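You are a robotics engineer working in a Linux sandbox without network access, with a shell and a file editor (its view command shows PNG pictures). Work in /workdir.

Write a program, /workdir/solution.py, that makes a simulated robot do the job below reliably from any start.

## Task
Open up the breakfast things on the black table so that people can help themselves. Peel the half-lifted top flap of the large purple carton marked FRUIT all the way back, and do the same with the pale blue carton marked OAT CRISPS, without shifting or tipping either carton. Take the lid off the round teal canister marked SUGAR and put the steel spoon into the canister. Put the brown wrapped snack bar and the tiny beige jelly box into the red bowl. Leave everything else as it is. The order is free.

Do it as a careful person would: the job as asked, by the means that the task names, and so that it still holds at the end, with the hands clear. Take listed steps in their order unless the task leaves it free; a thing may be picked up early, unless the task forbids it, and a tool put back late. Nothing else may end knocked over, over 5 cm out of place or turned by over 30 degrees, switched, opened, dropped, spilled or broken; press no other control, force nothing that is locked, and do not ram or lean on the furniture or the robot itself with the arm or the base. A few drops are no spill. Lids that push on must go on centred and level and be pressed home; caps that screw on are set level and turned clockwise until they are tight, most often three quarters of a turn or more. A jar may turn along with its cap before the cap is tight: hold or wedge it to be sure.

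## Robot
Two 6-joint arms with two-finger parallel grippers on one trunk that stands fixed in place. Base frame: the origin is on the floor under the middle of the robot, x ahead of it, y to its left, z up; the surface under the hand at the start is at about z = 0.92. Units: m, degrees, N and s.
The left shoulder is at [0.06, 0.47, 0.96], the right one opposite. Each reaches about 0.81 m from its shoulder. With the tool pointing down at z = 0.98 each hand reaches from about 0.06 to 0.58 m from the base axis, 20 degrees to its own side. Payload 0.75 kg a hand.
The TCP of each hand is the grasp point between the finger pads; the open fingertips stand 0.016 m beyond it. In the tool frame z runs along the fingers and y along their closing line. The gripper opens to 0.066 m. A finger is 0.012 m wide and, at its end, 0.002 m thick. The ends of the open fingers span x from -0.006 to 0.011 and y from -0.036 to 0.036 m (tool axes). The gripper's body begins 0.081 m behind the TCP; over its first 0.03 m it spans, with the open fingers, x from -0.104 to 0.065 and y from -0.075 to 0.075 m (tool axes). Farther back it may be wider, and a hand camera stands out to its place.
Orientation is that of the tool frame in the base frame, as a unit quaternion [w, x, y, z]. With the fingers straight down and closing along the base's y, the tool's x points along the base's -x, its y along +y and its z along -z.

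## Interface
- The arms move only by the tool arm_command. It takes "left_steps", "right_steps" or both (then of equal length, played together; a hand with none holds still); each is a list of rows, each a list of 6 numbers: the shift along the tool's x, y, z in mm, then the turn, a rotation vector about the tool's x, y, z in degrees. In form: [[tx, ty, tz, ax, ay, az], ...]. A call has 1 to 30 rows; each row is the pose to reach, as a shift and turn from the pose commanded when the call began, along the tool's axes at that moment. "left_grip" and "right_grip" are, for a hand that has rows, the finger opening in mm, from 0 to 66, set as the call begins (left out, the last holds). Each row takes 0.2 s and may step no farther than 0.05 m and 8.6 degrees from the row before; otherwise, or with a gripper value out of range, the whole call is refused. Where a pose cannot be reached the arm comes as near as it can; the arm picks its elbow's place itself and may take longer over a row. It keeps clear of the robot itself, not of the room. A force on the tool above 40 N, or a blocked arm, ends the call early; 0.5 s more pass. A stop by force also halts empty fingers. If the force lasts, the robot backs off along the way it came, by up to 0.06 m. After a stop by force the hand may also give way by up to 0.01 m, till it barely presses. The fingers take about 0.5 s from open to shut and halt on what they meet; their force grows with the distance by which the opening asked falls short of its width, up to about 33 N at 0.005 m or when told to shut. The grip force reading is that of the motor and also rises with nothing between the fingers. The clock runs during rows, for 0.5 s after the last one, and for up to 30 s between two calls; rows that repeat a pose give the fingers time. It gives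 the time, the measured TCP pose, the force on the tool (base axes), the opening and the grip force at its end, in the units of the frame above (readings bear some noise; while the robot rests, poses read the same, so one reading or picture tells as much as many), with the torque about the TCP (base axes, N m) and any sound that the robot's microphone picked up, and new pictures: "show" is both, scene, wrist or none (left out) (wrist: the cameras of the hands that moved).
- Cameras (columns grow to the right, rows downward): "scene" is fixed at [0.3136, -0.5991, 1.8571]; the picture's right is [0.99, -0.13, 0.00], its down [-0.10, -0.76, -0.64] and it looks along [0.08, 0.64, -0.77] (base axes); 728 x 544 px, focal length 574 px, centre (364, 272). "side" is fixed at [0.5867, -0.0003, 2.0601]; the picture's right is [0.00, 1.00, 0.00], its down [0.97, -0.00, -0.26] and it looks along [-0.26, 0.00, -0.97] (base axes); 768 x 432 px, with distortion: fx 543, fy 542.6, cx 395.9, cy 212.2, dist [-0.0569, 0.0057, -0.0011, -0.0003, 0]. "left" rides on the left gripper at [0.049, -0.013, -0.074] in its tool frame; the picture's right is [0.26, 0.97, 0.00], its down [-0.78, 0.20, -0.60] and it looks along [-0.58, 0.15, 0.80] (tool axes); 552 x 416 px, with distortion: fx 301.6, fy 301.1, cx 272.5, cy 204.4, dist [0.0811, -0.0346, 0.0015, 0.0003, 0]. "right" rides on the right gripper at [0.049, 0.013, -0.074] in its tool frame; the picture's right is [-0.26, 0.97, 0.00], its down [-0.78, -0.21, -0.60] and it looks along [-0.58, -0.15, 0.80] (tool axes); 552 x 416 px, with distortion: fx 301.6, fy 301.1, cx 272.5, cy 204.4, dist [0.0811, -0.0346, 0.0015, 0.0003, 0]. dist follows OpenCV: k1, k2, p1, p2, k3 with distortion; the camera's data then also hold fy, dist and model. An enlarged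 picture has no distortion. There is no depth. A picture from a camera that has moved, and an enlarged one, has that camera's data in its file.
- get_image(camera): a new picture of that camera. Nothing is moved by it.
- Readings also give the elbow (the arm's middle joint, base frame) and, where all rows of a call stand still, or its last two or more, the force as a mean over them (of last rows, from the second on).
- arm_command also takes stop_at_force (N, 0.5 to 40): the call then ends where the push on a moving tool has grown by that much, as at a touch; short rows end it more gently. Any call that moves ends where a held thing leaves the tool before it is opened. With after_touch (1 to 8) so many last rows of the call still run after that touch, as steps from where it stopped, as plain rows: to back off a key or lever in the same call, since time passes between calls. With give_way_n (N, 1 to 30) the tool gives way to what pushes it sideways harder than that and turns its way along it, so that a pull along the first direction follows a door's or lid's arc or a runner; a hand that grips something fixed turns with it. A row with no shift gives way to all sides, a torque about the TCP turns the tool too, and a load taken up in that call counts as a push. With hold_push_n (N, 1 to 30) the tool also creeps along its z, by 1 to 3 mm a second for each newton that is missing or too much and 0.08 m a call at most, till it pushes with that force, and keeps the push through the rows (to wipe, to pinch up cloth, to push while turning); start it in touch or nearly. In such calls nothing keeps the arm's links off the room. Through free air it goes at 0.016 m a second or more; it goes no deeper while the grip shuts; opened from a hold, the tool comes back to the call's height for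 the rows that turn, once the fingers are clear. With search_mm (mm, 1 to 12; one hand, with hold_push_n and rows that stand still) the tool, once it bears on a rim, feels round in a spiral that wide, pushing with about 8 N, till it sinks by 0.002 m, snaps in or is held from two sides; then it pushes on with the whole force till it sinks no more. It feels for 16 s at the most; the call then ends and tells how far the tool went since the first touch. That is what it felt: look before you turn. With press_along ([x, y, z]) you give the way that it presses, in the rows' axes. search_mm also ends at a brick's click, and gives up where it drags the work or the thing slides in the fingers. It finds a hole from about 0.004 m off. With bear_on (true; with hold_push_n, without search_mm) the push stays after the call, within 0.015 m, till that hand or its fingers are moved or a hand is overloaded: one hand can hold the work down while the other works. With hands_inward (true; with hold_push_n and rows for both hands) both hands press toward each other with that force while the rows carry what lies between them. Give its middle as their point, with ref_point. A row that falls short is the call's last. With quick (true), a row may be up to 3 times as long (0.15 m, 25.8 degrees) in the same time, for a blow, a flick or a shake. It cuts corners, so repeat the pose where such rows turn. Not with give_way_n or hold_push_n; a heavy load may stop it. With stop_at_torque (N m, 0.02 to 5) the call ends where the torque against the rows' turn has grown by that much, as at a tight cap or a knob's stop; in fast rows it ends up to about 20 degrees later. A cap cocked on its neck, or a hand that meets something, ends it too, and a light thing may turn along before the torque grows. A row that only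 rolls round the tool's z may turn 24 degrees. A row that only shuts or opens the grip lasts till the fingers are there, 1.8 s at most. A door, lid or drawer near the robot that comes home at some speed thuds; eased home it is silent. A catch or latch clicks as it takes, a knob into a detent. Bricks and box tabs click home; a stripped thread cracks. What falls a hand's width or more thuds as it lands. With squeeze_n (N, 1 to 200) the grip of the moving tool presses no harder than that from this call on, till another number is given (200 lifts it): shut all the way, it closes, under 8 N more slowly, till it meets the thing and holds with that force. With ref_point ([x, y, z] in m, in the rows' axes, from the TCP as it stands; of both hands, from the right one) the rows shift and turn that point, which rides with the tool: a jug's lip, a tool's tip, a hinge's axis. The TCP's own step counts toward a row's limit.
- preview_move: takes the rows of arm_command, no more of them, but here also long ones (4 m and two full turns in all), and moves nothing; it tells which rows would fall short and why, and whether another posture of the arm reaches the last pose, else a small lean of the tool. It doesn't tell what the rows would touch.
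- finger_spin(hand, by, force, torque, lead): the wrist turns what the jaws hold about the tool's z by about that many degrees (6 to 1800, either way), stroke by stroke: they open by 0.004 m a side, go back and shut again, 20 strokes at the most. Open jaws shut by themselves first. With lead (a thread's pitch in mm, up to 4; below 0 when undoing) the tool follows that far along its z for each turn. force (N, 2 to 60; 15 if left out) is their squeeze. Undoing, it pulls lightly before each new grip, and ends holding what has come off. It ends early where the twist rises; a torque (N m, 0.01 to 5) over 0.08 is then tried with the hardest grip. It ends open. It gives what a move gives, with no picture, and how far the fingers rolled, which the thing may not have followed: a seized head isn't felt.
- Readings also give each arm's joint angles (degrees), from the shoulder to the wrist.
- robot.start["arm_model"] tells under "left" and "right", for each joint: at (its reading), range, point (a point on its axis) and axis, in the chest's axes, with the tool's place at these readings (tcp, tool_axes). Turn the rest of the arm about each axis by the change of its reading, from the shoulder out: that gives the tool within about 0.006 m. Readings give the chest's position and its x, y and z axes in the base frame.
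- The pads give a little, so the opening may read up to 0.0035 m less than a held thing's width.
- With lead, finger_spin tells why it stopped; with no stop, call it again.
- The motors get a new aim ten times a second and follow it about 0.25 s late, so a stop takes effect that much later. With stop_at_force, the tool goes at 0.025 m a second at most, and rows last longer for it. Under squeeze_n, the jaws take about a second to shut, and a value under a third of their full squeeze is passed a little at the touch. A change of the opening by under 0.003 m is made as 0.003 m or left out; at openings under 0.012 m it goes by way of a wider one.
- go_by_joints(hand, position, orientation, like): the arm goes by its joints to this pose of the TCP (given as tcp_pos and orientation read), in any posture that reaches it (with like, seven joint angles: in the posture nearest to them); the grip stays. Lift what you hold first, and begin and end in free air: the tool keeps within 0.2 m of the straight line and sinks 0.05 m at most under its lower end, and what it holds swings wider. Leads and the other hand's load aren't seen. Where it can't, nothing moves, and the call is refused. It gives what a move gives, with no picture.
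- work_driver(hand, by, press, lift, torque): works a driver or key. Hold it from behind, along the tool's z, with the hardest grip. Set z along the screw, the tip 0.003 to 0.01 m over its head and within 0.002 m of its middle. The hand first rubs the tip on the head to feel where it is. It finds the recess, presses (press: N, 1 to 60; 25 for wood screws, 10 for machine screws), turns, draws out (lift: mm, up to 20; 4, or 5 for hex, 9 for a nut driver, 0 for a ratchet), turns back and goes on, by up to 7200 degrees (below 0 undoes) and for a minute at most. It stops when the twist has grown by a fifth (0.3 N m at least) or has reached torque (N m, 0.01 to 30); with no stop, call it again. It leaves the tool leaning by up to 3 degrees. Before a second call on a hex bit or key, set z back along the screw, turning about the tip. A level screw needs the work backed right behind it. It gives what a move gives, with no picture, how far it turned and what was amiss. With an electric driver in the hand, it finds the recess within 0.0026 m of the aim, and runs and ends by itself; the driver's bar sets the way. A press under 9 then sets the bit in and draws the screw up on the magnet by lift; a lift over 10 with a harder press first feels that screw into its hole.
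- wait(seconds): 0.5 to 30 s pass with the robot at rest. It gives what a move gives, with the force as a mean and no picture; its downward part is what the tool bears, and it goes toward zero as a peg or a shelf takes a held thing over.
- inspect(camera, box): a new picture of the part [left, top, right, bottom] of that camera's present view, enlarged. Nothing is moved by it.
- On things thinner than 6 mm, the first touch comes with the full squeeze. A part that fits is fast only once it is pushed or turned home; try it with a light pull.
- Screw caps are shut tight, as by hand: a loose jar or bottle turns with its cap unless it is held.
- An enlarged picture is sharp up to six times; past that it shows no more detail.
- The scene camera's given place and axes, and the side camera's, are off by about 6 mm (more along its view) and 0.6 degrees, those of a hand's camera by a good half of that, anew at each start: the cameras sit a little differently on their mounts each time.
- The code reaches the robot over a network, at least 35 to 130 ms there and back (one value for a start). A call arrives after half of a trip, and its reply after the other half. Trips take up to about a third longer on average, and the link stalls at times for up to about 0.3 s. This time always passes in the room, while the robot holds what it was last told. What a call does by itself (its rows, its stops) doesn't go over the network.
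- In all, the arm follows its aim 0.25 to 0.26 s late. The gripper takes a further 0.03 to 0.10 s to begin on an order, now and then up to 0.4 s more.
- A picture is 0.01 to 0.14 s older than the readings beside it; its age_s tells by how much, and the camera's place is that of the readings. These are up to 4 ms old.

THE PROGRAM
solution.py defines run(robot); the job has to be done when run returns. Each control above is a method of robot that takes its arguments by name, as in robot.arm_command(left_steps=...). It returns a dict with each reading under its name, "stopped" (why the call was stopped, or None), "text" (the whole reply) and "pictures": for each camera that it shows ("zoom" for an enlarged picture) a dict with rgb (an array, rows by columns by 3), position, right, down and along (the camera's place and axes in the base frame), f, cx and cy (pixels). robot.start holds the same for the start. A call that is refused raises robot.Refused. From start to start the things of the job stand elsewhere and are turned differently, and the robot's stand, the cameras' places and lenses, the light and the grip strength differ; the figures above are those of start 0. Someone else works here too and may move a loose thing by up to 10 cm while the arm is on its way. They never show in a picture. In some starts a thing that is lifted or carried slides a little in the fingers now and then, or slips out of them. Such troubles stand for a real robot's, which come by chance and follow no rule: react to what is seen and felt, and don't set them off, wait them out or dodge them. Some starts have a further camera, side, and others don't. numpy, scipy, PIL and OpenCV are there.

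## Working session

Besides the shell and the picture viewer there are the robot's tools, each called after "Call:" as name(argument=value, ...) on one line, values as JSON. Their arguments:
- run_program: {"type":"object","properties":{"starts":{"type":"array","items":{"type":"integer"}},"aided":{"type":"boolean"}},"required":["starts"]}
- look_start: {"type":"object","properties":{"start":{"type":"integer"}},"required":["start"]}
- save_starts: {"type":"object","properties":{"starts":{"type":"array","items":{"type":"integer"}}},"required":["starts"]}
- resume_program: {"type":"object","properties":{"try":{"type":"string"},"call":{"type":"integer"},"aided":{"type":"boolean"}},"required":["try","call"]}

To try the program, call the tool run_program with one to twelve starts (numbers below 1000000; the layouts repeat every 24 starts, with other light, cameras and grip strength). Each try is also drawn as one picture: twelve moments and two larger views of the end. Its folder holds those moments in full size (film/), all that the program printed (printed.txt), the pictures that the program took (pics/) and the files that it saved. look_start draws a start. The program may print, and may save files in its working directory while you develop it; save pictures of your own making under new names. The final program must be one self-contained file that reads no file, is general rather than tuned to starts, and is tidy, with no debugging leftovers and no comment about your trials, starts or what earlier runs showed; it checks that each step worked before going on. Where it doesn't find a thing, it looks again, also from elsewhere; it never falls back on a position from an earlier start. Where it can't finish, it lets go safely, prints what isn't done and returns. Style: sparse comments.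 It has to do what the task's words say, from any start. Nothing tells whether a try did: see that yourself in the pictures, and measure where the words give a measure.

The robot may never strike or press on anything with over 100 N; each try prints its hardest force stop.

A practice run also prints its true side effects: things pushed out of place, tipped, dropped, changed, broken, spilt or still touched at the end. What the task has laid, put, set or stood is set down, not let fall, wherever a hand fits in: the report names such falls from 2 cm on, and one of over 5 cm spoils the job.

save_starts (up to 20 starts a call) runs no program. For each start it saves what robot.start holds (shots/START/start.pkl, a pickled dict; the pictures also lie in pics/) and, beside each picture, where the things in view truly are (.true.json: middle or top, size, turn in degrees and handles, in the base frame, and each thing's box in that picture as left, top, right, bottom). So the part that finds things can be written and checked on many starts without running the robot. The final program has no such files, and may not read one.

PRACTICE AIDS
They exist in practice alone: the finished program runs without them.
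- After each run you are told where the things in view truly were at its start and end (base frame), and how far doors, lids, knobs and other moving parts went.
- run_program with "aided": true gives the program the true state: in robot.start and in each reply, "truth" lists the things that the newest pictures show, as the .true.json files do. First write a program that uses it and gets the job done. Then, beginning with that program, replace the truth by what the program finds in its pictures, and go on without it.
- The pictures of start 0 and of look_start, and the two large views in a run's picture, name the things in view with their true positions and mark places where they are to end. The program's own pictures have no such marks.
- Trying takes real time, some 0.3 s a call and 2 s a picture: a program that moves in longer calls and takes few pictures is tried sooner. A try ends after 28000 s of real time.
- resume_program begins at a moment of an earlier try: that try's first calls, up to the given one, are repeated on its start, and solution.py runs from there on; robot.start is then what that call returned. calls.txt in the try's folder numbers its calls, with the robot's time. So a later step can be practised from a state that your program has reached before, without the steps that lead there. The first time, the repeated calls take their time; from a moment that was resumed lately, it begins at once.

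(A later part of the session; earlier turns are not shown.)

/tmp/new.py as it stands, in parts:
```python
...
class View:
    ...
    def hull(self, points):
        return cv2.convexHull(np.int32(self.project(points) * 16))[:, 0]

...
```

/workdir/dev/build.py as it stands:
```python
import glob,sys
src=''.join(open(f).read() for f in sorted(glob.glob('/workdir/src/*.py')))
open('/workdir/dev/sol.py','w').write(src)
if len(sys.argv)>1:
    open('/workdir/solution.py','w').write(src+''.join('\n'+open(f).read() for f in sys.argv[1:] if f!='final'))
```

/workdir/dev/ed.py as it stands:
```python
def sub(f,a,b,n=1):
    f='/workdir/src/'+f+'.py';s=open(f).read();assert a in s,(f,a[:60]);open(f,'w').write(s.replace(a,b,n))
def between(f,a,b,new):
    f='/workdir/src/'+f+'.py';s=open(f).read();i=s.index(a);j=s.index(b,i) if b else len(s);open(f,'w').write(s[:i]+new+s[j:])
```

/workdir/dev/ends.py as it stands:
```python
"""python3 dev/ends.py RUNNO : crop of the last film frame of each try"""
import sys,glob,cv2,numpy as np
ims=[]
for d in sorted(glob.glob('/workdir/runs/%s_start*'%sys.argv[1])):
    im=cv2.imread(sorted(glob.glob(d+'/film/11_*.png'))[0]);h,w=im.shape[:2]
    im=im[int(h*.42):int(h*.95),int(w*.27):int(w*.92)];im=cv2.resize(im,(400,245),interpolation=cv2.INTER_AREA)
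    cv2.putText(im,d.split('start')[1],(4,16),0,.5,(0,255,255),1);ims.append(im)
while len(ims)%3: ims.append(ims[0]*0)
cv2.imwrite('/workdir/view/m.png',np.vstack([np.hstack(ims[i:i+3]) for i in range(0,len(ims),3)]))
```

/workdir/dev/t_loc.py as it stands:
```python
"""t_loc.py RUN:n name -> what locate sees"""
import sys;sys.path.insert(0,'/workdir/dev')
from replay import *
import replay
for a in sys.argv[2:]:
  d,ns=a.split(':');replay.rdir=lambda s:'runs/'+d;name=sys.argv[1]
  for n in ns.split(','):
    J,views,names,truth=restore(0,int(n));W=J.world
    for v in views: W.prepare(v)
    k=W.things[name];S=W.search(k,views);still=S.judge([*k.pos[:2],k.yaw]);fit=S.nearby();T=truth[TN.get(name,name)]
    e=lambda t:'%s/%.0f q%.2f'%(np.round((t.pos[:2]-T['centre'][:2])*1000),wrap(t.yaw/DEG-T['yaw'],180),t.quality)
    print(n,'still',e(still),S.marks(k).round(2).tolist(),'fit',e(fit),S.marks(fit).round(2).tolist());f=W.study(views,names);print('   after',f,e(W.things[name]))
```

Call:
run_program(starts=[152,154,155,1029,1008,148])

```text
start 152: the program ran to its end; ended at 441 s after 358 calls; force stops 0; side effects: none; picture: runs/043_start152/film.png
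truly, at the start (base frame, m): pastry box flap middle [0.552, 0.064, 1.13], turned to 39.6 degrees (shut 0.0, open 170.0); oat cereal box flap middle [0.552, -0.186, 1.135], turned to 39.8 degrees (shut 0.0, open 170.0); canister middle [0.435, 0.001, 0.987], turned 7.0 degrees; spoon middle [0.353, 0.143, 0.929], turned -179.0 degrees; snack bar middle [0.38, -0.296, 0.931], turned 0.0 degrees; bowl middle [0.352, -0.185, 0.946], turned 7.0 degrees; jelly box middle [0.41, -0.389, 0.945], turned 82.0 degrees; raisin box middle [0.347, -0.688, 0.987], turned 0.0 degrees; can of soup middle [0.478, -0.69, 0.975], turned -70.0 degrees; sponge middle [0.57, -0.395, 0.936]; shortbread box middle [0.583, -0.575, 0.957], turned -87.0 degrees; camera power brick middle [0.595, 0.485, 0.935], turned -90.0 degrees; rice cake box middle [0.365, -0.816, 1.005], turned -96.0 degrees; right table drawer middle [0.425, -0.48, 0.781], slid to 0.0 (shut 0.0, open 0.33); oat cereal box middle [0.55, -0.186, 1.019], turned -90.0 degrees; camera mains cord middle [0.416, 0.574, 0.761]
truly, at the end (base frame, m): pastry box flap middle [0.607, 0.064, 1.117], turned to 170.0 degrees (shut 0.0, open 170.0); oat cereal box flap middle [0.602, -0.186, 1.124], turned to 170.0 degrees (shut 0.0, open 170.0); canister middle [0.434, 0.0, 0.987], turned 7.0 degrees; spoon middle [0.45, -0.015, 1.009], turned 134.0 degrees; snack bar middle [0.351, -0.185, 0.961], turned -135.0 degrees; bowl middle [0.352, -0.184, 0.946], turned 7.0 degrees; jelly box middle [0.372, -0.207, 0.965], turned 45.0 degrees; raisin box middle [0.347, -0.688, 0.987], turned 0.0 degrees; lid middle [0.359, 0.262, 0.942], turned 27.0 degrees; can of soup middle [0.478, -0.69, 0.975], turned -70.0 degrees; sponge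 middle [0.57, -0.395, 0.936]; shortbread box middle [0.583, -0.575, 0.957], turned -87.0 degrees; camera power brick middle [0.595, 0.485, 0.935], turned -90.0 degrees; rice cake box middle [0.365, -0.816, 1.005], turned -96.0 degrees; right table drawer middle [0.425, -0.48, 0.781], slid to 0.0 (shut 0.0, open 0.33); oat cereal box middle [0.55, -0.186, 1.019], turned -90.0 degrees
truly, parts that move: pastry box flap turns from 0 (shut) to 170 (open) degrees: 39.6 at the start, 39.6 to 170 on the way, 170 at the end; oat cereal box flap turns from 0 (shut) to 170 (open) degrees: 39.8 at the start, 39.8 to 170 on the way, 170 at the end; right table drawer slides from 0 (shut) to 330 (open) mm: 0 at the start, 0 to 0 on the way, 0 at the end; left table drawer slides from 0 (shut) to 330 (open) mm: 0 at the start, 0 to 0 on the way, 0 at the end
All done.

start 154: the program ran to its end; ended at 476 s after 369 calls; force stops 0; side effects: none; picture: runs/043_start154/film.png
truly, at the start (base frame, m): pastry box flap middle [0.552, 0.099, 1.13], turned to 39.6 degrees (shut 0.0, open 170.0); oat cereal box flap middle [0.552, -0.151, 1.135], turned to 39.8 degrees (shut 0.0, open 170.0); canister middle [0.362, 0.041, 0.987], turned 130.0 degrees; spoon middle [0.342, 0.276, 0.929], turned 158.0 degrees; snack bar middle [0.378, -0.337, 0.931], turned -118.0 degrees; bowl middle [0.362, -0.144, 0.946], turned 98.0 degrees; jelly box middle [0.6, -0.306, 0.945], turned -18.0 degrees; raisin box middle [0.347, -0.688, 0.987], turned 0.0 degrees; can of soup middle [0.478, -0.69, 0.975], turned -70.0 degrees; sponge middle [0.57, -0.395, 0.936]; shortbread box middle [0.583, -0.575, 0.957], turned -87.0 degrees; camera power brick middle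 [0.595, 0.485, 0.935], turned -90.0 degrees; rice cake box middle [0.365, -0.816, 1.005], turned -96.0 degrees; right table drawer middle [0.425, -0.48, 0.781], slid to 0.0 (shut 0.0, open 0.33); camera mains cord middle [0.416, 0.574, 0.761]; oat cereal box middle [0.55, -0.151, 1.019], turned -90.0 degrees
truly, at the end (base frame, m): pastry box flap middle [0.606, 0.099, 1.117], turned to 170.0 degrees (shut 0.0, open 170.0); oat cereal box flap middle [0.604, -0.151, 1.124], turned to 170.0 degrees (shut 0.0, open 170.0); canister middle [0.362, 0.041, 0.987], turned 129.0 degrees; spoon middle [0.372, 0.022, 1.01], turned 123.0 degrees; snack bar middle [0.362, -0.143, 0.964], turned -135.0 degrees; bowl middle [0.362, -0.144, 0.946], turned 98.0 degrees; jelly box middle [0.384, -0.165, 0.966], turned 45.0 degrees; lid middle [0.416, 0.367, 0.942], turned 170.0 degrees; raisin box middle [0.347, -0.688, 0.987], turned 0.0 degrees; can of soup middle [0.478, -0.69, 0.975], turned -70.0 degrees; sponge middle [0.57, -0.395, 0.936]; shortbread box middle [0.583, -0.575, 0.957], turned -87.0 degrees; camera power brick middle [0.595, 0.485, 0.935], turned -90.0 degrees; rice cake box middle [0.365, -0.816, 1.005], turned -96.0 degrees; right table drawer middle [0.425, -0.48, 0.781], slid to 0.0 (shut 0.0, open 0.33); pastry pack middle [0.538, 0.153, 0.994], turned -90.0 degrees
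truly, parts that move: pastry box flap turns from 0 (shut) to 170 (open) degrees: 39.6 at the start, 39.6 to 170 on the way, 170 at the end; oat cereal box flap turns from 0 (shut) to 170 (open) degrees: 39.8 at the start, 39.8 to 170 on the way, 170 at the end; right table drawer slides from 0 (shut) to 330 (open) mm: 0 at the start, 0 to 0 on the way, 0 at the end; left table drawer slides from 0 (shut) to 330 (open) mm: 0 at the start, 0 to 0 on the way, 0 at the end
All done.

start 155: the program ran to its end; ended at 436 s after 361 calls; force stops 0; side effects: none; picture: runs/043_start155/film.png
truly, at the start (base frame, m): pastry box flap middle [0.602, 0.112, 1.13], turned to 39.6 degrees (shut 0.0, open 170.0); oat cereal box flap middle [0.602, -0.138, 1.135], turned to 39.8 degrees (shut 0.0, open 170.0); canister middle [0.427, 0.024, 0.987], turned 168.0 degrees; spoon middle [0.408, 0.167, 0.929], turned 24.0 degrees; snack bar middle [0.417, -0.289, 0.931], turned -169.0 degrees; bowl middle [0.416, -0.14, 0.946], turned -175.0 degrees; jelly box middle [0.525, -0.355, 0.945], turned -5.0 degrees; sponge middle [0.62, -0.545, 0.936]; raisin box middle [0.397, -0.838, 0.987], turned 0.0 degrees; camera power brick middle [0.645, 0.335, 0.935], turned -90.0 degrees; camera mains cord middle [0.466, 0.424, 0.761]; right table drawer middle [0.475, -0.63, 0.781], slid to 0.0 (shut 0.0, open 0.33)
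truly, at the end (base frame, m): pastry box flap middle [0.656, 0.112, 1.117], turned to 170.0 degrees (shut 0.0, open 170.0); oat cereal box flap middle [0.652, -0.138, 1.124], turned to 170.0 degrees (shut 0.0, open 170.0); canister middle [0.427, 0.024, 0.987], turned 168.0 degrees; spoon middle [0.441, 0.01, 1.008], turned 141.0 degrees; snack bar middle [0.415, -0.137, 0.961], turned -136.0 degrees; bowl middle [0.415, -0.139, 0.946], turned -175.0 degrees; jelly box middle [0.436, -0.161, 0.965], turned 44.0 degrees; lid middle [0.407, 0.282, 0.942], turned -152.0 degrees; sponge middle [0.62, -0.545, 0.936]; raisin box middle [0.397, -0.838, 0.987], turned 0.0 degrees; camera power brick middle [0.645, 0.335, 0.935], turned -90.0 degrees; camera mains cord middle [0.466, 0.424, 0.761]
truly, parts that move: pastry box flap turns from 0 (shut) to 170 (open) degrees: 39.6 at the start, 39.6 to 170 on the way, 170 at the end; oat cereal box flap turns from 0 (shut) to 170 (open) degrees: 39.8 at the start, 39.8 to 170 on the way, 170 at the end; right table drawer slides from 0 (shut) to 330 (open) mm: 0 at the start, 0 to 0 on the way, 0 at the end; left table drawer slides from 0 (shut) to 330 (open) mm: 0 at the start, 0 to 0 on the way, 0 at the end
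All done.

start 1029: the program ran to its end; ended at 552 s after 450 calls; force stops 0; side effects: none; picture: runs/043_start1029/film.png
truly, at the start (base frame, m): pastry box flap middle [0.602, 0.149, 1.13], turned to 39.6 degrees (shut 0.0, open 170.0); oat cereal box flap middle [0.602, -0.101, 1.135], turned to 39.8 degrees (shut 0.0, open 170.0); canister middle [0.385, 0.081, 0.987], turned 176.0 degrees; spoon middle [0.4, 0.25, 0.929], turned 153.0 degrees; snack bar middle [0.397, -0.324, 0.931], turned 137.0 degrees; bowl middle [0.446, -0.09, 0.946], turned -167.0 degrees; jelly box middle [0.671, -0.203, 0.945], turned 8.0 degrees; sponge middle [0.62, -0.545, 0.936]; lid middle [0.385, 0.081, 1.063], turned 176.0 degrees; raisin box middle [0.397, -0.838, 0.987], turned 0.0 degrees; pastry pack middle [0.589, 0.203, 0.994], turned -90.0 degrees; camera power brick middle [0.645, 0.335, 0.935], turned -90.0 degrees; camera mains cord middle [0.466, 0.424, 0.761]; right table drawer middle [0.475, -0.63, 0.781], slid to 0.0 (shut 0.0, open 0.33)
truly, at the end (base frame, m): pastry box flap middle [0.657, 0.149, 1.117], turned to 170.0 degrees (shut 0.0, open 170.0); oat cereal box flap middle [0.652, -0.101, 1.124], turned to 170.0 degrees (shut 0.0, open 170.0); canister middle [0.385, 0.083, 0.987], turned 177.0 degrees; spoon middle [0.388, 0.053, 1.014], turned 62.0 degrees; snack bar middle [0.447, -0.092, 0.963], turned -134.0 degrees; bowl middle [0.446, -0.09, 0.946], turned -167.0 degrees; jelly box middle [0.426, -0.069, 0.958], turned 50.0 degrees; sponge middle [0.62, -0.545, 0.936]; raisin box middle [0.397, -0.838, 0.987], turned 0.0 degrees; pastry pack middle [0.589, 0.203, 0.994], turned -90.0 degrees; camera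 power brick middle [0.645, 0.335, 0.935], turned -90.0 degrees; camera mains cord middle [0.466, 0.424, 0.761]; pastry pack middle [0.611, 0.203, 0.994], turned -90.0 degrees
truly, parts that move: pastry box flap turns from 0 (shut) to 170 (open) degrees: 39.6 at the start, 39.6 to 170 on the way, 170 at the end; oat cereal box flap turns from 0 (shut) to 170 (open) degrees: 39.8 at the start, 39.8 to 170 on the way, 170 at the end; right table drawer slides from 0 (shut) to 330 (open) mm: 0 at the start, 0 to 0 on the way, 0 at the end; left table drawer slides from 0 (shut) to 330 (open) mm: 0 at the start, 0 to 0 on the way, 0 at the end
Setback: the right arm stopped in row 4 (right hand): the held thing left the tool; the commanded pose is now the measured one
Setback: the spoon has turned in the fingers
All done.

start 1008: the program ran to its end; ended at 497 s after 373 calls; force stops 0; side effects: none; picture: runs/043_start1008/film.png
truly, at the start (base frame, m): pastry box flap middle [0.552, 0.208, 1.13], turned to 39.6 degrees (shut 0.0, open 170.0); oat cereal box flap middle [0.552, -0.042, 1.135], turned to 39.8 degrees (shut 0.0, open 170.0); canister middle [0.386, 0.162, 0.987], turned 76.0 degrees; spoon middle [0.343, 0.324, 0.929], turned 164.0 degrees; snack bar middle [0.341, -0.225, 0.931], turned 60.0 degrees; bowl middle [0.364, -0.055, 0.946], turned 172.0 degrees; jelly box middle [0.565, -0.3, 0.945], turned -176.0 degrees; lid middle [0.386, 0.162, 1.063], turned 76.0 degrees; sponge middle [0.57, -0.495, 0.936]; pastry pack middle [0.539, 0.262, 0.994], turned -90.0 degrees; raisin box middle [0.347, -0.788, 0.987], turned 0.0 degrees; camera power brick middle [0.595, 0.385, 0.935], turned -90.0 degrees; pastry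 box middle [0.55, 0.208, 1.015], turned -90.0 degrees; shortbread box middle [0.583, -0.675, 0.957], turned -87.0 degrees; can of soup middle [0.478, -0.79, 0.975], turned -70.0 degrees; right table drawer middle [0.425, -0.58, 0.781], slid to 0.0 (shut 0.0, open 0.33)
truly, at the end (base frame, m): pastry box flap middle [0.607, 0.208, 1.117], turned to 170.0 degrees (shut 0.0, open 170.0); oat cereal box flap middle [0.602, -0.042, 1.124], turned to 170.0 degrees (shut 0.0, open 170.0); canister middle [0.386, 0.162, 0.987], turned 76.0 degrees; spoon middle [0.384, 0.173, 1.004], turned -39.0 degrees; snack bar middle [0.37, -0.057, 0.962], turned 61.0 degrees; bowl middle [0.365, -0.056, 0.946], turned 173.0 degrees; jelly box middle [0.341, -0.042, 0.96], turned -121.0 degrees; lid middle [0.438, 0.392, 0.943], turned 96.0 degrees; sponge middle [0.57, -0.495, 0.936]; pastry pack middle [0.539, 0.262, 0.994], turned -90.0 degrees; raisin box middle [0.347, -0.788, 0.987], turned 0.0 degrees; pastry pack middle [0.561, 0.262, 0.994], turned -90.0 degrees; camera power brick middle [0.608, 0.387, 0.935], turned -95.0 degrees; pastry box middle [0.55, 0.208, 1.015], turned -90.0 degrees; shortbread box middle [0.583, -0.675, 0.957], turned -87.0 degrees; camera mains cord middle [0.431, 0.474, 0.771]
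truly, parts that move: pastry box flap turns from 0 (shut) to 170 (open) degrees: 39.6 at the start, 39.6 to 170 on the way, 170 at the end; oat cereal box flap turns from 0 (shut) to 170 (open) degrees: 39.8 at the start, 39.8 to 170 on the way, 170 at the end; right table drawer slides from 0 (shut) to 330 (open) mm: 0 at the start, 0 to 0 on the way, 0 at the end; left table drawer slides from 0 (shut) to 330 (open) mm: 0 at the start, 0 to 0 on the way, 0 at the end
Setback: the spoon has turned in the fingers
All done.

start 148: the program ran to its end; ended at 427 s after 354 calls; force stops 0; side effects: none; picture: runs/043_start148/film.png
truly, at the start (base frame, m): pastry box flap middle [0.552, 0.202, 1.13], turned to 39.6 degrees (shut 0.0, open 170.0); oat cereal box flap middle [0.552, -0.048, 1.135], turned to 39.8 degrees (shut 0.0, open 170.0); canister middle [0.371, 0.13, 0.987], turned -159.0 degrees; spoon middle [0.351, 0.26, 0.929], turned 11.0 degrees; snack bar middle [0.295, -0.18, 0.931], turned 99.0 degrees; bowl middle [0.431, -0.075, 0.946], turned 4.0 degrees; jelly box middle [0.38, -0.25, 0.945], turned -80.0 degrees; sponge middle [0.57, -0.495, 0.936]; pastry pack middle [0.539, 0.256, 0.994], turned -90.0 degrees; lid middle [0.371, 0.13, 1.063], turned -159.0 degrees; raisin box middle [0.347, -0.788, 0.987], turned 0.0 degrees; camera power brick middle [0.595, 0.385, 0.935], turned -90.0 degrees; pastry box middle [0.55, 0.202, 1.015], turned -90.0 degrees; shortbread box middle [0.583, -0.675, 0.957], turned -87.0 degrees; can of soup middle [0.478, -0.79, 0.975], turned -70.0 degrees; right table drawer middle [0.425, -0.58, 0.781], slid to 0.0 (shut 0.0, open 0.33)
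truly, at the end (base frame, m): pastry box flap middle [0.606, 0.202, 1.117], turned to 170.0 degrees (shut 0.0, open 170.0); oat cereal box flap middle [0.602, -0.048, 1.124], turned to 170.0 degrees (shut 0.0, open 170.0); canister middle [0.371, 0.13, 0.987], turned -158.0 degrees; spoon middle [0.387, 0.114, 1.009], turned 135.0 degrees; snack bar middle [0.433, -0.077, 0.961], turned 43.0 degrees; bowl middle [0.432, -0.076, 0.946], turned 5.0 degrees; jelly box middle [0.411, -0.055, 0.965], turned -137.0 degrees; lid middle [0.352, 0.36, 0.942], turned -139.0 degrees; sponge middle [0.57, -0.495, 0.936]; pastry pack middle [0.539, 0.256, 0.994], turned -90.0 degrees; raisin box middle [0.347, -0.788, 0.987], turned 0.0 degrees; pastry pack middle [0.561, 0.256, 0.994], turned -90.0 degrees; camera power brick middle [0.595, 0.385, 0.935], turned -90.0 degrees; pastry box middle [0.55, 0.202, 1.015], turned -90.0 degrees; shortbread box middle [0.583, -0.675, 0.957], turned -87.0 degrees; can of soup middle [0.478, -0.79, 0.975], turned -70.0 degrees
truly, parts that move: pastry box flap turns from 0 (shut) to 170 (open) degrees: 39.6 at the start, 39.6 to 170 on the way, 170 at the end; oat cereal box flap turns from 0 (shut) to 170 (open) degrees: 39.8 at the start, 39.8 to 170 on the way, 170 at the end; right table drawer slides from 0 (shut) to 330 (open) mm: 0 at the start, 0 to 0 on the way, 0 at the end; left table drawer slides from 0 (shut) to 330 (open) mm: 0 at the start, 0 to 0 on the way, 0 at the end
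All done.
```

```bash
cd /workdir && python3 dev/ends.py 043; cat /tmp/reg.txt; pgrep -f t_reg | wc -l
```

```text
033_start10:128 canister old True 5 new True 12
033_start110:104 canister old True 3 new False 3
033_start110:128 canister old True 3 new False 3
042_start1008:117 canister old True 2 new True 3
042_start1029:086 spoon old True 103 new True 3
59 runs 2120 locates
0
```

View /workdir/view/m.png

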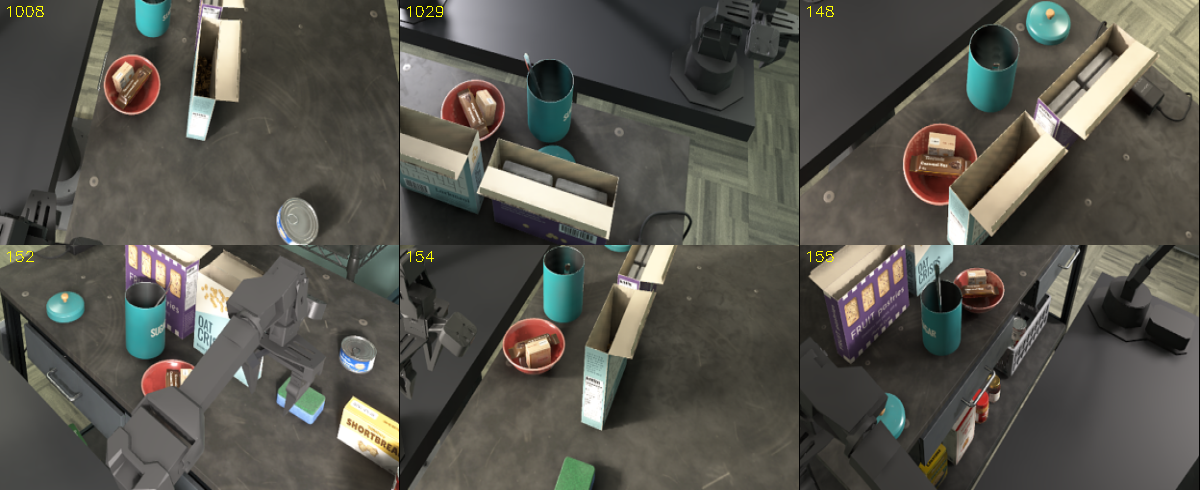

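```bash
cd /workdir && python3 dev/build.py && export OMP_NUM_THREADS=1 && python3 dev/t_loc.py canister 033_start110:104,128 033_start10:128 042_start1008:117 && cp dev/final_v4.py dev/sol.py && echo OLD && python3 dev/t_loc.py canister 033_start110:104,128 033_start10:128 042_start1008:117; python3 dev/build.py; grep -n "study1[0-3]" runs/033_start110/dev.txt runs/033_start10/dev.txt | cut -c1-110
```

```text
104 still [ 2. -1.]/-11 q0.52 [[0.0, 0.0], [0.52, 0.18]] fit [ 3. -4.]/-11 q0.55 [[0.0, 0.0], [0.55, 0.18]]
   after [] [ 2. -1.]/-11 q0.74
128 still [ 2. -2.]/-11 q0.28 [[0.19, 0.29], [0.96, 0.12], [0.53, 0.2]] fit [ 0. -4.]/-11 q0.30 [[0.22, 0.3], [0.91, 0.13], [0.49, 0.21]]
   after [] [ 3. -2.]/-11 q0.74
128 still [10.  6.]/42 q0.83 [[0.86, 0.68], [0.24, 0.18]] fit [4. 2.]/42 q0.92 [[0.94, 0.69], [0.5, 0.18]]
   after ['bowl', 'canister', 'fruit', 'oat', 'lid', 'bar', 'jelly'] [6. 3.]/42 q0.76
117 still [ 2. -2.]/-72 q0.86 [[0.87, 0.71], [0.07, 0.09]] fit [ 0. -2.]/-72 q0.88 [[0.89, 0.72], [0.08, 0.09]]
   after ['canister'] [ 2. -2.]/-72 q0.93
OLD
104 still [ 2. -1.]/-11 q0.52 [[0.0, 0.0, 0.0], [0.52, 0.8, 192.0]] fit [ 3. -4.]/-11 q0.55 [[0.0, 0.0, 0.0], [0.55, 0.77, 185.0]]
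   after ['canister'] [ 3. -1.]/-11 q0.74
128 still [ 2. -2.]/-11 q0.43 [[0.19, 0.38, 1447.0], [0.96, 0.17, 381.0], [0.53, 0.87, 208.0]] fit [ 0. -4.]/-11 q0.42 [[0.22, 0.38, 1496.0], [0.91, 0.18, 407.0], [0.49, 0.92, 227.0]]
   after ['canister'] [ 4. -2.]/-11 q0.74
128 still [10.  6.]/42 q0.59 [[0.86, 1.0, 2085.0], [0.24, 0.96, 195.0]] fit [4. 2.]/42 q0.75 [[0.94, 1.0, 2115.0], [0.5, 0.98, 185.0]]
   after ['bowl', 'canister', 'fruit', 'oat', 'lid', 'bar', 'jelly'] [6. 2.]/40 q0.75
117 still [ 2. -2.]/-72 q0.49 [[0.87, 1.0, 2023.0], [0.07, 1.0, 105.0]] fit [ 0. -2.]/-72 q0.53 [[0.89, 1.0, 2027.0], [0.08, 0.91, 96.0]]
   after ['canister'] [ 2. -2.]/-74 q0.56
runs/033_start110/dev.txt:112:  study101 ['canister'] found ['canister'] :: canister 2,-1/0 cpu0.4
runs/033_start110/dev.txt:116:  study104 ['canister'] found ['canister'] :: canister 3,-1/0 cpu0.3
runs/033_start110/dev.txt:125:  study112 ['canister'] found ['canister'] :: canister 2,-2/0 cpu0.5
runs/033_start110/dev.txt:142:  study128 ['canister'] found ['canister'] :: canister 4,-2/0 cpu0.5
runs/033_start10/dev.txt:116:  study105 ['canister'] found ['canister'] :: canister 4,3/0 cpu0.4
runs/033_start10/dev.txt:120:  study108 ['canister'] found ['canister'] :: canister 4,3/0 cpu0.3
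runs/033_start10/dev.txt:141:  study128 ['bowl', 'canister', 'fruit', 'oat', 'bar', 'jelly', 'lid'] found ['bo
runs/033_start10/dev.txt:147:  study133 ['spoon', ''] found ['spoon'] :: spoon 3,3/-1 cpu1.8
runs/033_start10/dev.txt:153:  study138 ['spoon'] found ['spoon'] :: spoon 4,3/-1 cpu0.5
```

```bash
cd /workdir && cat dev/t_fl6.py; export OMP_NUM_THREADS=1; for w in 0.5 0.75; do sed -i -E "s/np.clip\(weight, -0\.[0-9]+, 1\)/np.clip(weight, -$w, 1)/" src/d_find.py; python3 dev/build.py; echo "== $w"; python3 dev/t_fl6.py 2>&1 | tail -8 | cut -c1-220; python3 dev/t_loc.py canister 033_start110:104,128 033_start10:128 042_start1008:117; done
```

```text
import sys;sys.path.insert(0,'/workdir/dev')
from replay import *
import json
from PIL import Image
def pic(run,n,cam,like):
    p=dict(like);f=f'/workdir/runs/{run}/pics/{n:03d}_{cam}'
    p['rgb']=np.array(Image.open(f+'.png').convert('RGB'))
    try: j=json.load(open(f+'.json'));p.update({k:j[k] for k in('position','right','down','along')})
    except FileNotFoundError: pass
    return p
J,views,names,truth=restore(152,244);W=J.world;r=W.robot;W.pushed.add('fruit')
def feed(n):
    vs=[]
    for k,cam in enumerate(('left','scene','side')):
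        r.pic=pic('040_start152',n+k,cam,r.start['pictures'][cam])
        if k==0: W.arms['left'].read=W.arms['left'].reading(View(r.pic))
        vs.append(W.snap(cam))
    return vs
put=World.put
def p2(s,t,*a): print('PUT',t.name,t.pos,t.quality,t.seen);put(s,t,*a)
World.put=p2
ims=[]
for n in(272,276,286):
    vs=feed(n);t=W.things['fruit']
    for v in vs: W.prepare(v)
    s=W.search(t,vs);fit=s.nearby();print('marks',s.marks(t).tolist(),'fit',fit.pos,fit.quality,fit.seen,'gain',s.gain(fit),s.marks(fit).tolist())
    print(W.study(vs,['fruit']));t=W.things['fruit'];print(n,t.pos,t.yaw/DEG,t.flap/DEG)
    ims+=[show(v,list(W.things.values())) for v in vs]
mont(ims,'view/m.png',3,0.8)
== 0.5
Traceback (most recent call last):
  File "/workdir/dev/t_fl6.py", line 11, in <module>
    J,views,names,truth=restore(152,244);W=J.world;r=W.robot;W.pushed.add('fruit')
                        ~~~~~~~^^^^^^^^^
  File "/workdir/dev/replay.py", line 8, in restore
    d=rdir(s);r=Fake();r.start=pickle.load(open(d+'/start.pkl','rb'));J=Job(r);W=J.world
                                           ~~~~^^^^^^^^^^^^^^^^^^^^^
FileNotFoundError: [Errno 2] No such file or directory: '/workdir/runs/043_start152/start.pkl'
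104 still [ 2. -1.]/-11 q0.52 [[0.0, 0.0], [0.52, 0.18]] fit [ 3. -4.]/-11 q0.55 [[0.0, 0.0], [0.55, 0.18]]
   after [] [ 2. -1.]/-11 q0.74
128 still [ 2. -2.]/-11 q0.28 [[0.19, 0.29], [0.96, 0.12], [0.53, 0.2]] fit [ 0. -4.]/-11 q0.30 [[0.22, 0.3], [0.91, 0.13], [0.49, 0.21]]
   after [] [ 3. -2.]/-11 q0.74
128 still [10.  6.]/42 q0.83 [[0.86, 0.68], [0.24, 0.18]] fit [4. 2.]/42 q0.92 [[0.94, 0.69], [0.5, 0.18]]
   after ['bowl', 'canister', 'fruit', 'oat', 'lid', 'bar', 'jelly'] [6. 3.]/42 q0.76
117 still [ 2. -2.]/-72 q0.86 [[0.87, 0.71], [0.07, 0.09]] fit [ 0. -2.]/-72 q0.88 [[0.89, 0.72], [0.08, 0.09]]
   after ['canister'] [ 2. -2.]/-72 q0.93
== 0.75
Traceback (most recent call last):
  File "/workdir/dev/t_fl6.py", line 11, in <module>
    J,views,names,truth=restore(152,244);W=J.world;r=W.robot;W.pushed.add('fruit')
                        ~~~~~~~^^^^^^^^^
  File "/workdir/dev/replay.py", line 8, in restore
    d=rdir(s);r=Fake();r.start=pickle.load(open(d+'/start.pkl','rb'));J=Job(r);W=J.world
                                           ~~~~^^^^^^^^^^^^^^^^^^^^^
FileNotFoundError: [Errno 2] No such file or directory: '/workdir/runs/043_start152/start.pkl'
104 still [ 2. -1.]/-11 q0.52 [[0.0, 0.0], [0.52, 0.3]] fit [ 3. -4.]/-11 q0.55 [[0.0, 0.0], [0.55, 0.29]]
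   after ['canister'] [ 3. -1.]/-11 q0.74
128 still [ 2. -2.]/-11 q0.33 [[0.19, 0.29], [0.96, 0.14], [0.53, 0.32]] fit [ 0. -4.]/-11 q0.35 [[0.22, 0.3], [0.91, 0.15], [0.49, 0.35]]
   after ['canister'] [ 4. -2.]/-11 q0.74
128 still [10.  6.]/42 q0.80 [[0.86, 0.82], [0.24, 0.31]] fit [4. 2.]/42 q0.90 [[0.94, 0.83], [0.5, 0.3]]
   after ['bowl', 'canister', 'fruit', 'oat', 'lid', 'bar', 'jelly'] [6. 3.]/42 q0.76
117 still [ 2. -2.]/-72 q0.84 [[0.87, 0.83], [0.07, 0.17]] fit [ 0. -2.]/-72 q0.86 [[0.89, 0.84], [0.08, 0.16]]
   after ['canister'] [ 2. -2.]/-72 q0.93
```

```bash
cd /workdir && sed -i "s#^J,views,names,truth=restore(152,244)#import replay;replay.rdir=lambda s:'/workdir/runs/041_start152'\nJ,views,names,truth=restore(152,244)#" dev/t_fl6.py; export OMP_NUM_THREADS=1; for w in 0.5 0.75; do sed -i -E "s/np.clip\(weight, -0\.[0-9]+, 1\)/np.clip(weight, -$w, 1)/" src/d_find.py; python3 dev/build.py; echo "== $w"; python3 dev/t_fl6.py 2>&1 | tail -9 | sed -E 's/([0-9]\.[0-9]{2})[0-9]+/\1/g' | cut -c1-220; done
```

```text
== 0.5
marks [[0.69, 0.3], [0.79, 0.60], [0.25, 0.37]] fit [0.58 0.07 0.92] 0.53 0.62 gain -0.36 [[0.60, 0.3], [0.47, 0.62], [0.62, 0.28]]
['fruit']
272 [0.55 0.06 0.92] 0.29 169.99
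marks [[0.76, 0.3], [0.78, 0.59], [0.26, 0.37]] fit [0.55 0.06 0.92] 0.66 0.59 gain -0.00 [[0.76, 0.3], [0.78, 0.59], [0.24, 0.36]]
['fruit']
276 [0.55 0.06 0.92] 0.26 170.57
marks [[0.79, 0.3], [0.78, 0.52], [0.36, 0.37]] fit [0.55 0.06 0.92] 0.68 0.52 gain -0.01 [[0.78, 0.3], [0.78, 0.52], [0.33, 0.37]]
['fruit']
286 [0.55 0.06 0.92] 0.20 170.97
== 0.75
marks [[0.69, 0.3], [0.79, 0.63], [0.25, 0.54]] fit [0.58 0.07 0.92] 0.54 0.64 gain -0.25 [[0.60, 0.3], [0.47, 0.64], [0.62, 0.44]]
['fruit']
272 [0.55 0.06 0.92] 0.29 169.99
marks [[0.76, 0.3], [0.78, 0.62], [0.26, 0.54]] fit [0.55 0.06 0.92] 0.59 0.62 gain -0.01 [[0.76, 0.3], [0.78, 0.62], [0.24, 0.53]]
['fruit']
276 [0.55 0.06 0.92] 0.26 170.57
marks [[0.79, 0.3], [0.78, 0.54], [0.36, 0.54]] fit [0.55 0.06 0.92] 0.61 0.54 gain -0.02 [[0.78, 0.3], [0.78, 0.54], [0.33, 0.54]]
['fruit']
286 [0.55 0.06 0.92] 0.20 170.97
```

```bash
cd /workdir && cat > /tmp/ed3.py <<'E'
import sys;sys.path.insert(0,'/workdir/dev')
from ed import *
sub('d_find',"np.clip(weight, -0.75, 1) * cv2.contourArea(view.hull(points)) / 256\n","np.clip(weight, -0.75, 1) * cv2.contourArea(view.hull(points)) / 256  # a thin border round a hole counts little\n")
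E
python3 /tmp/ed3.py; python3 dev/build.py final; awk '{ if (length($0)>m) m=length($0) } END {print m}' solution.py; cp solution.py dev/final_v6.py; rm -rf dev/src_v6; cp -r src dev/src_v6; cp solution.py /tmp/new.py; (OMP_NUM_THREADS=1 nice python3 dev/t_reg.py dev/final_v4.py /tmp/new.py '02[3-9]*' '03*' '04*' > /tmp/reg.txt 2>&1 &)
```

```text
147
```

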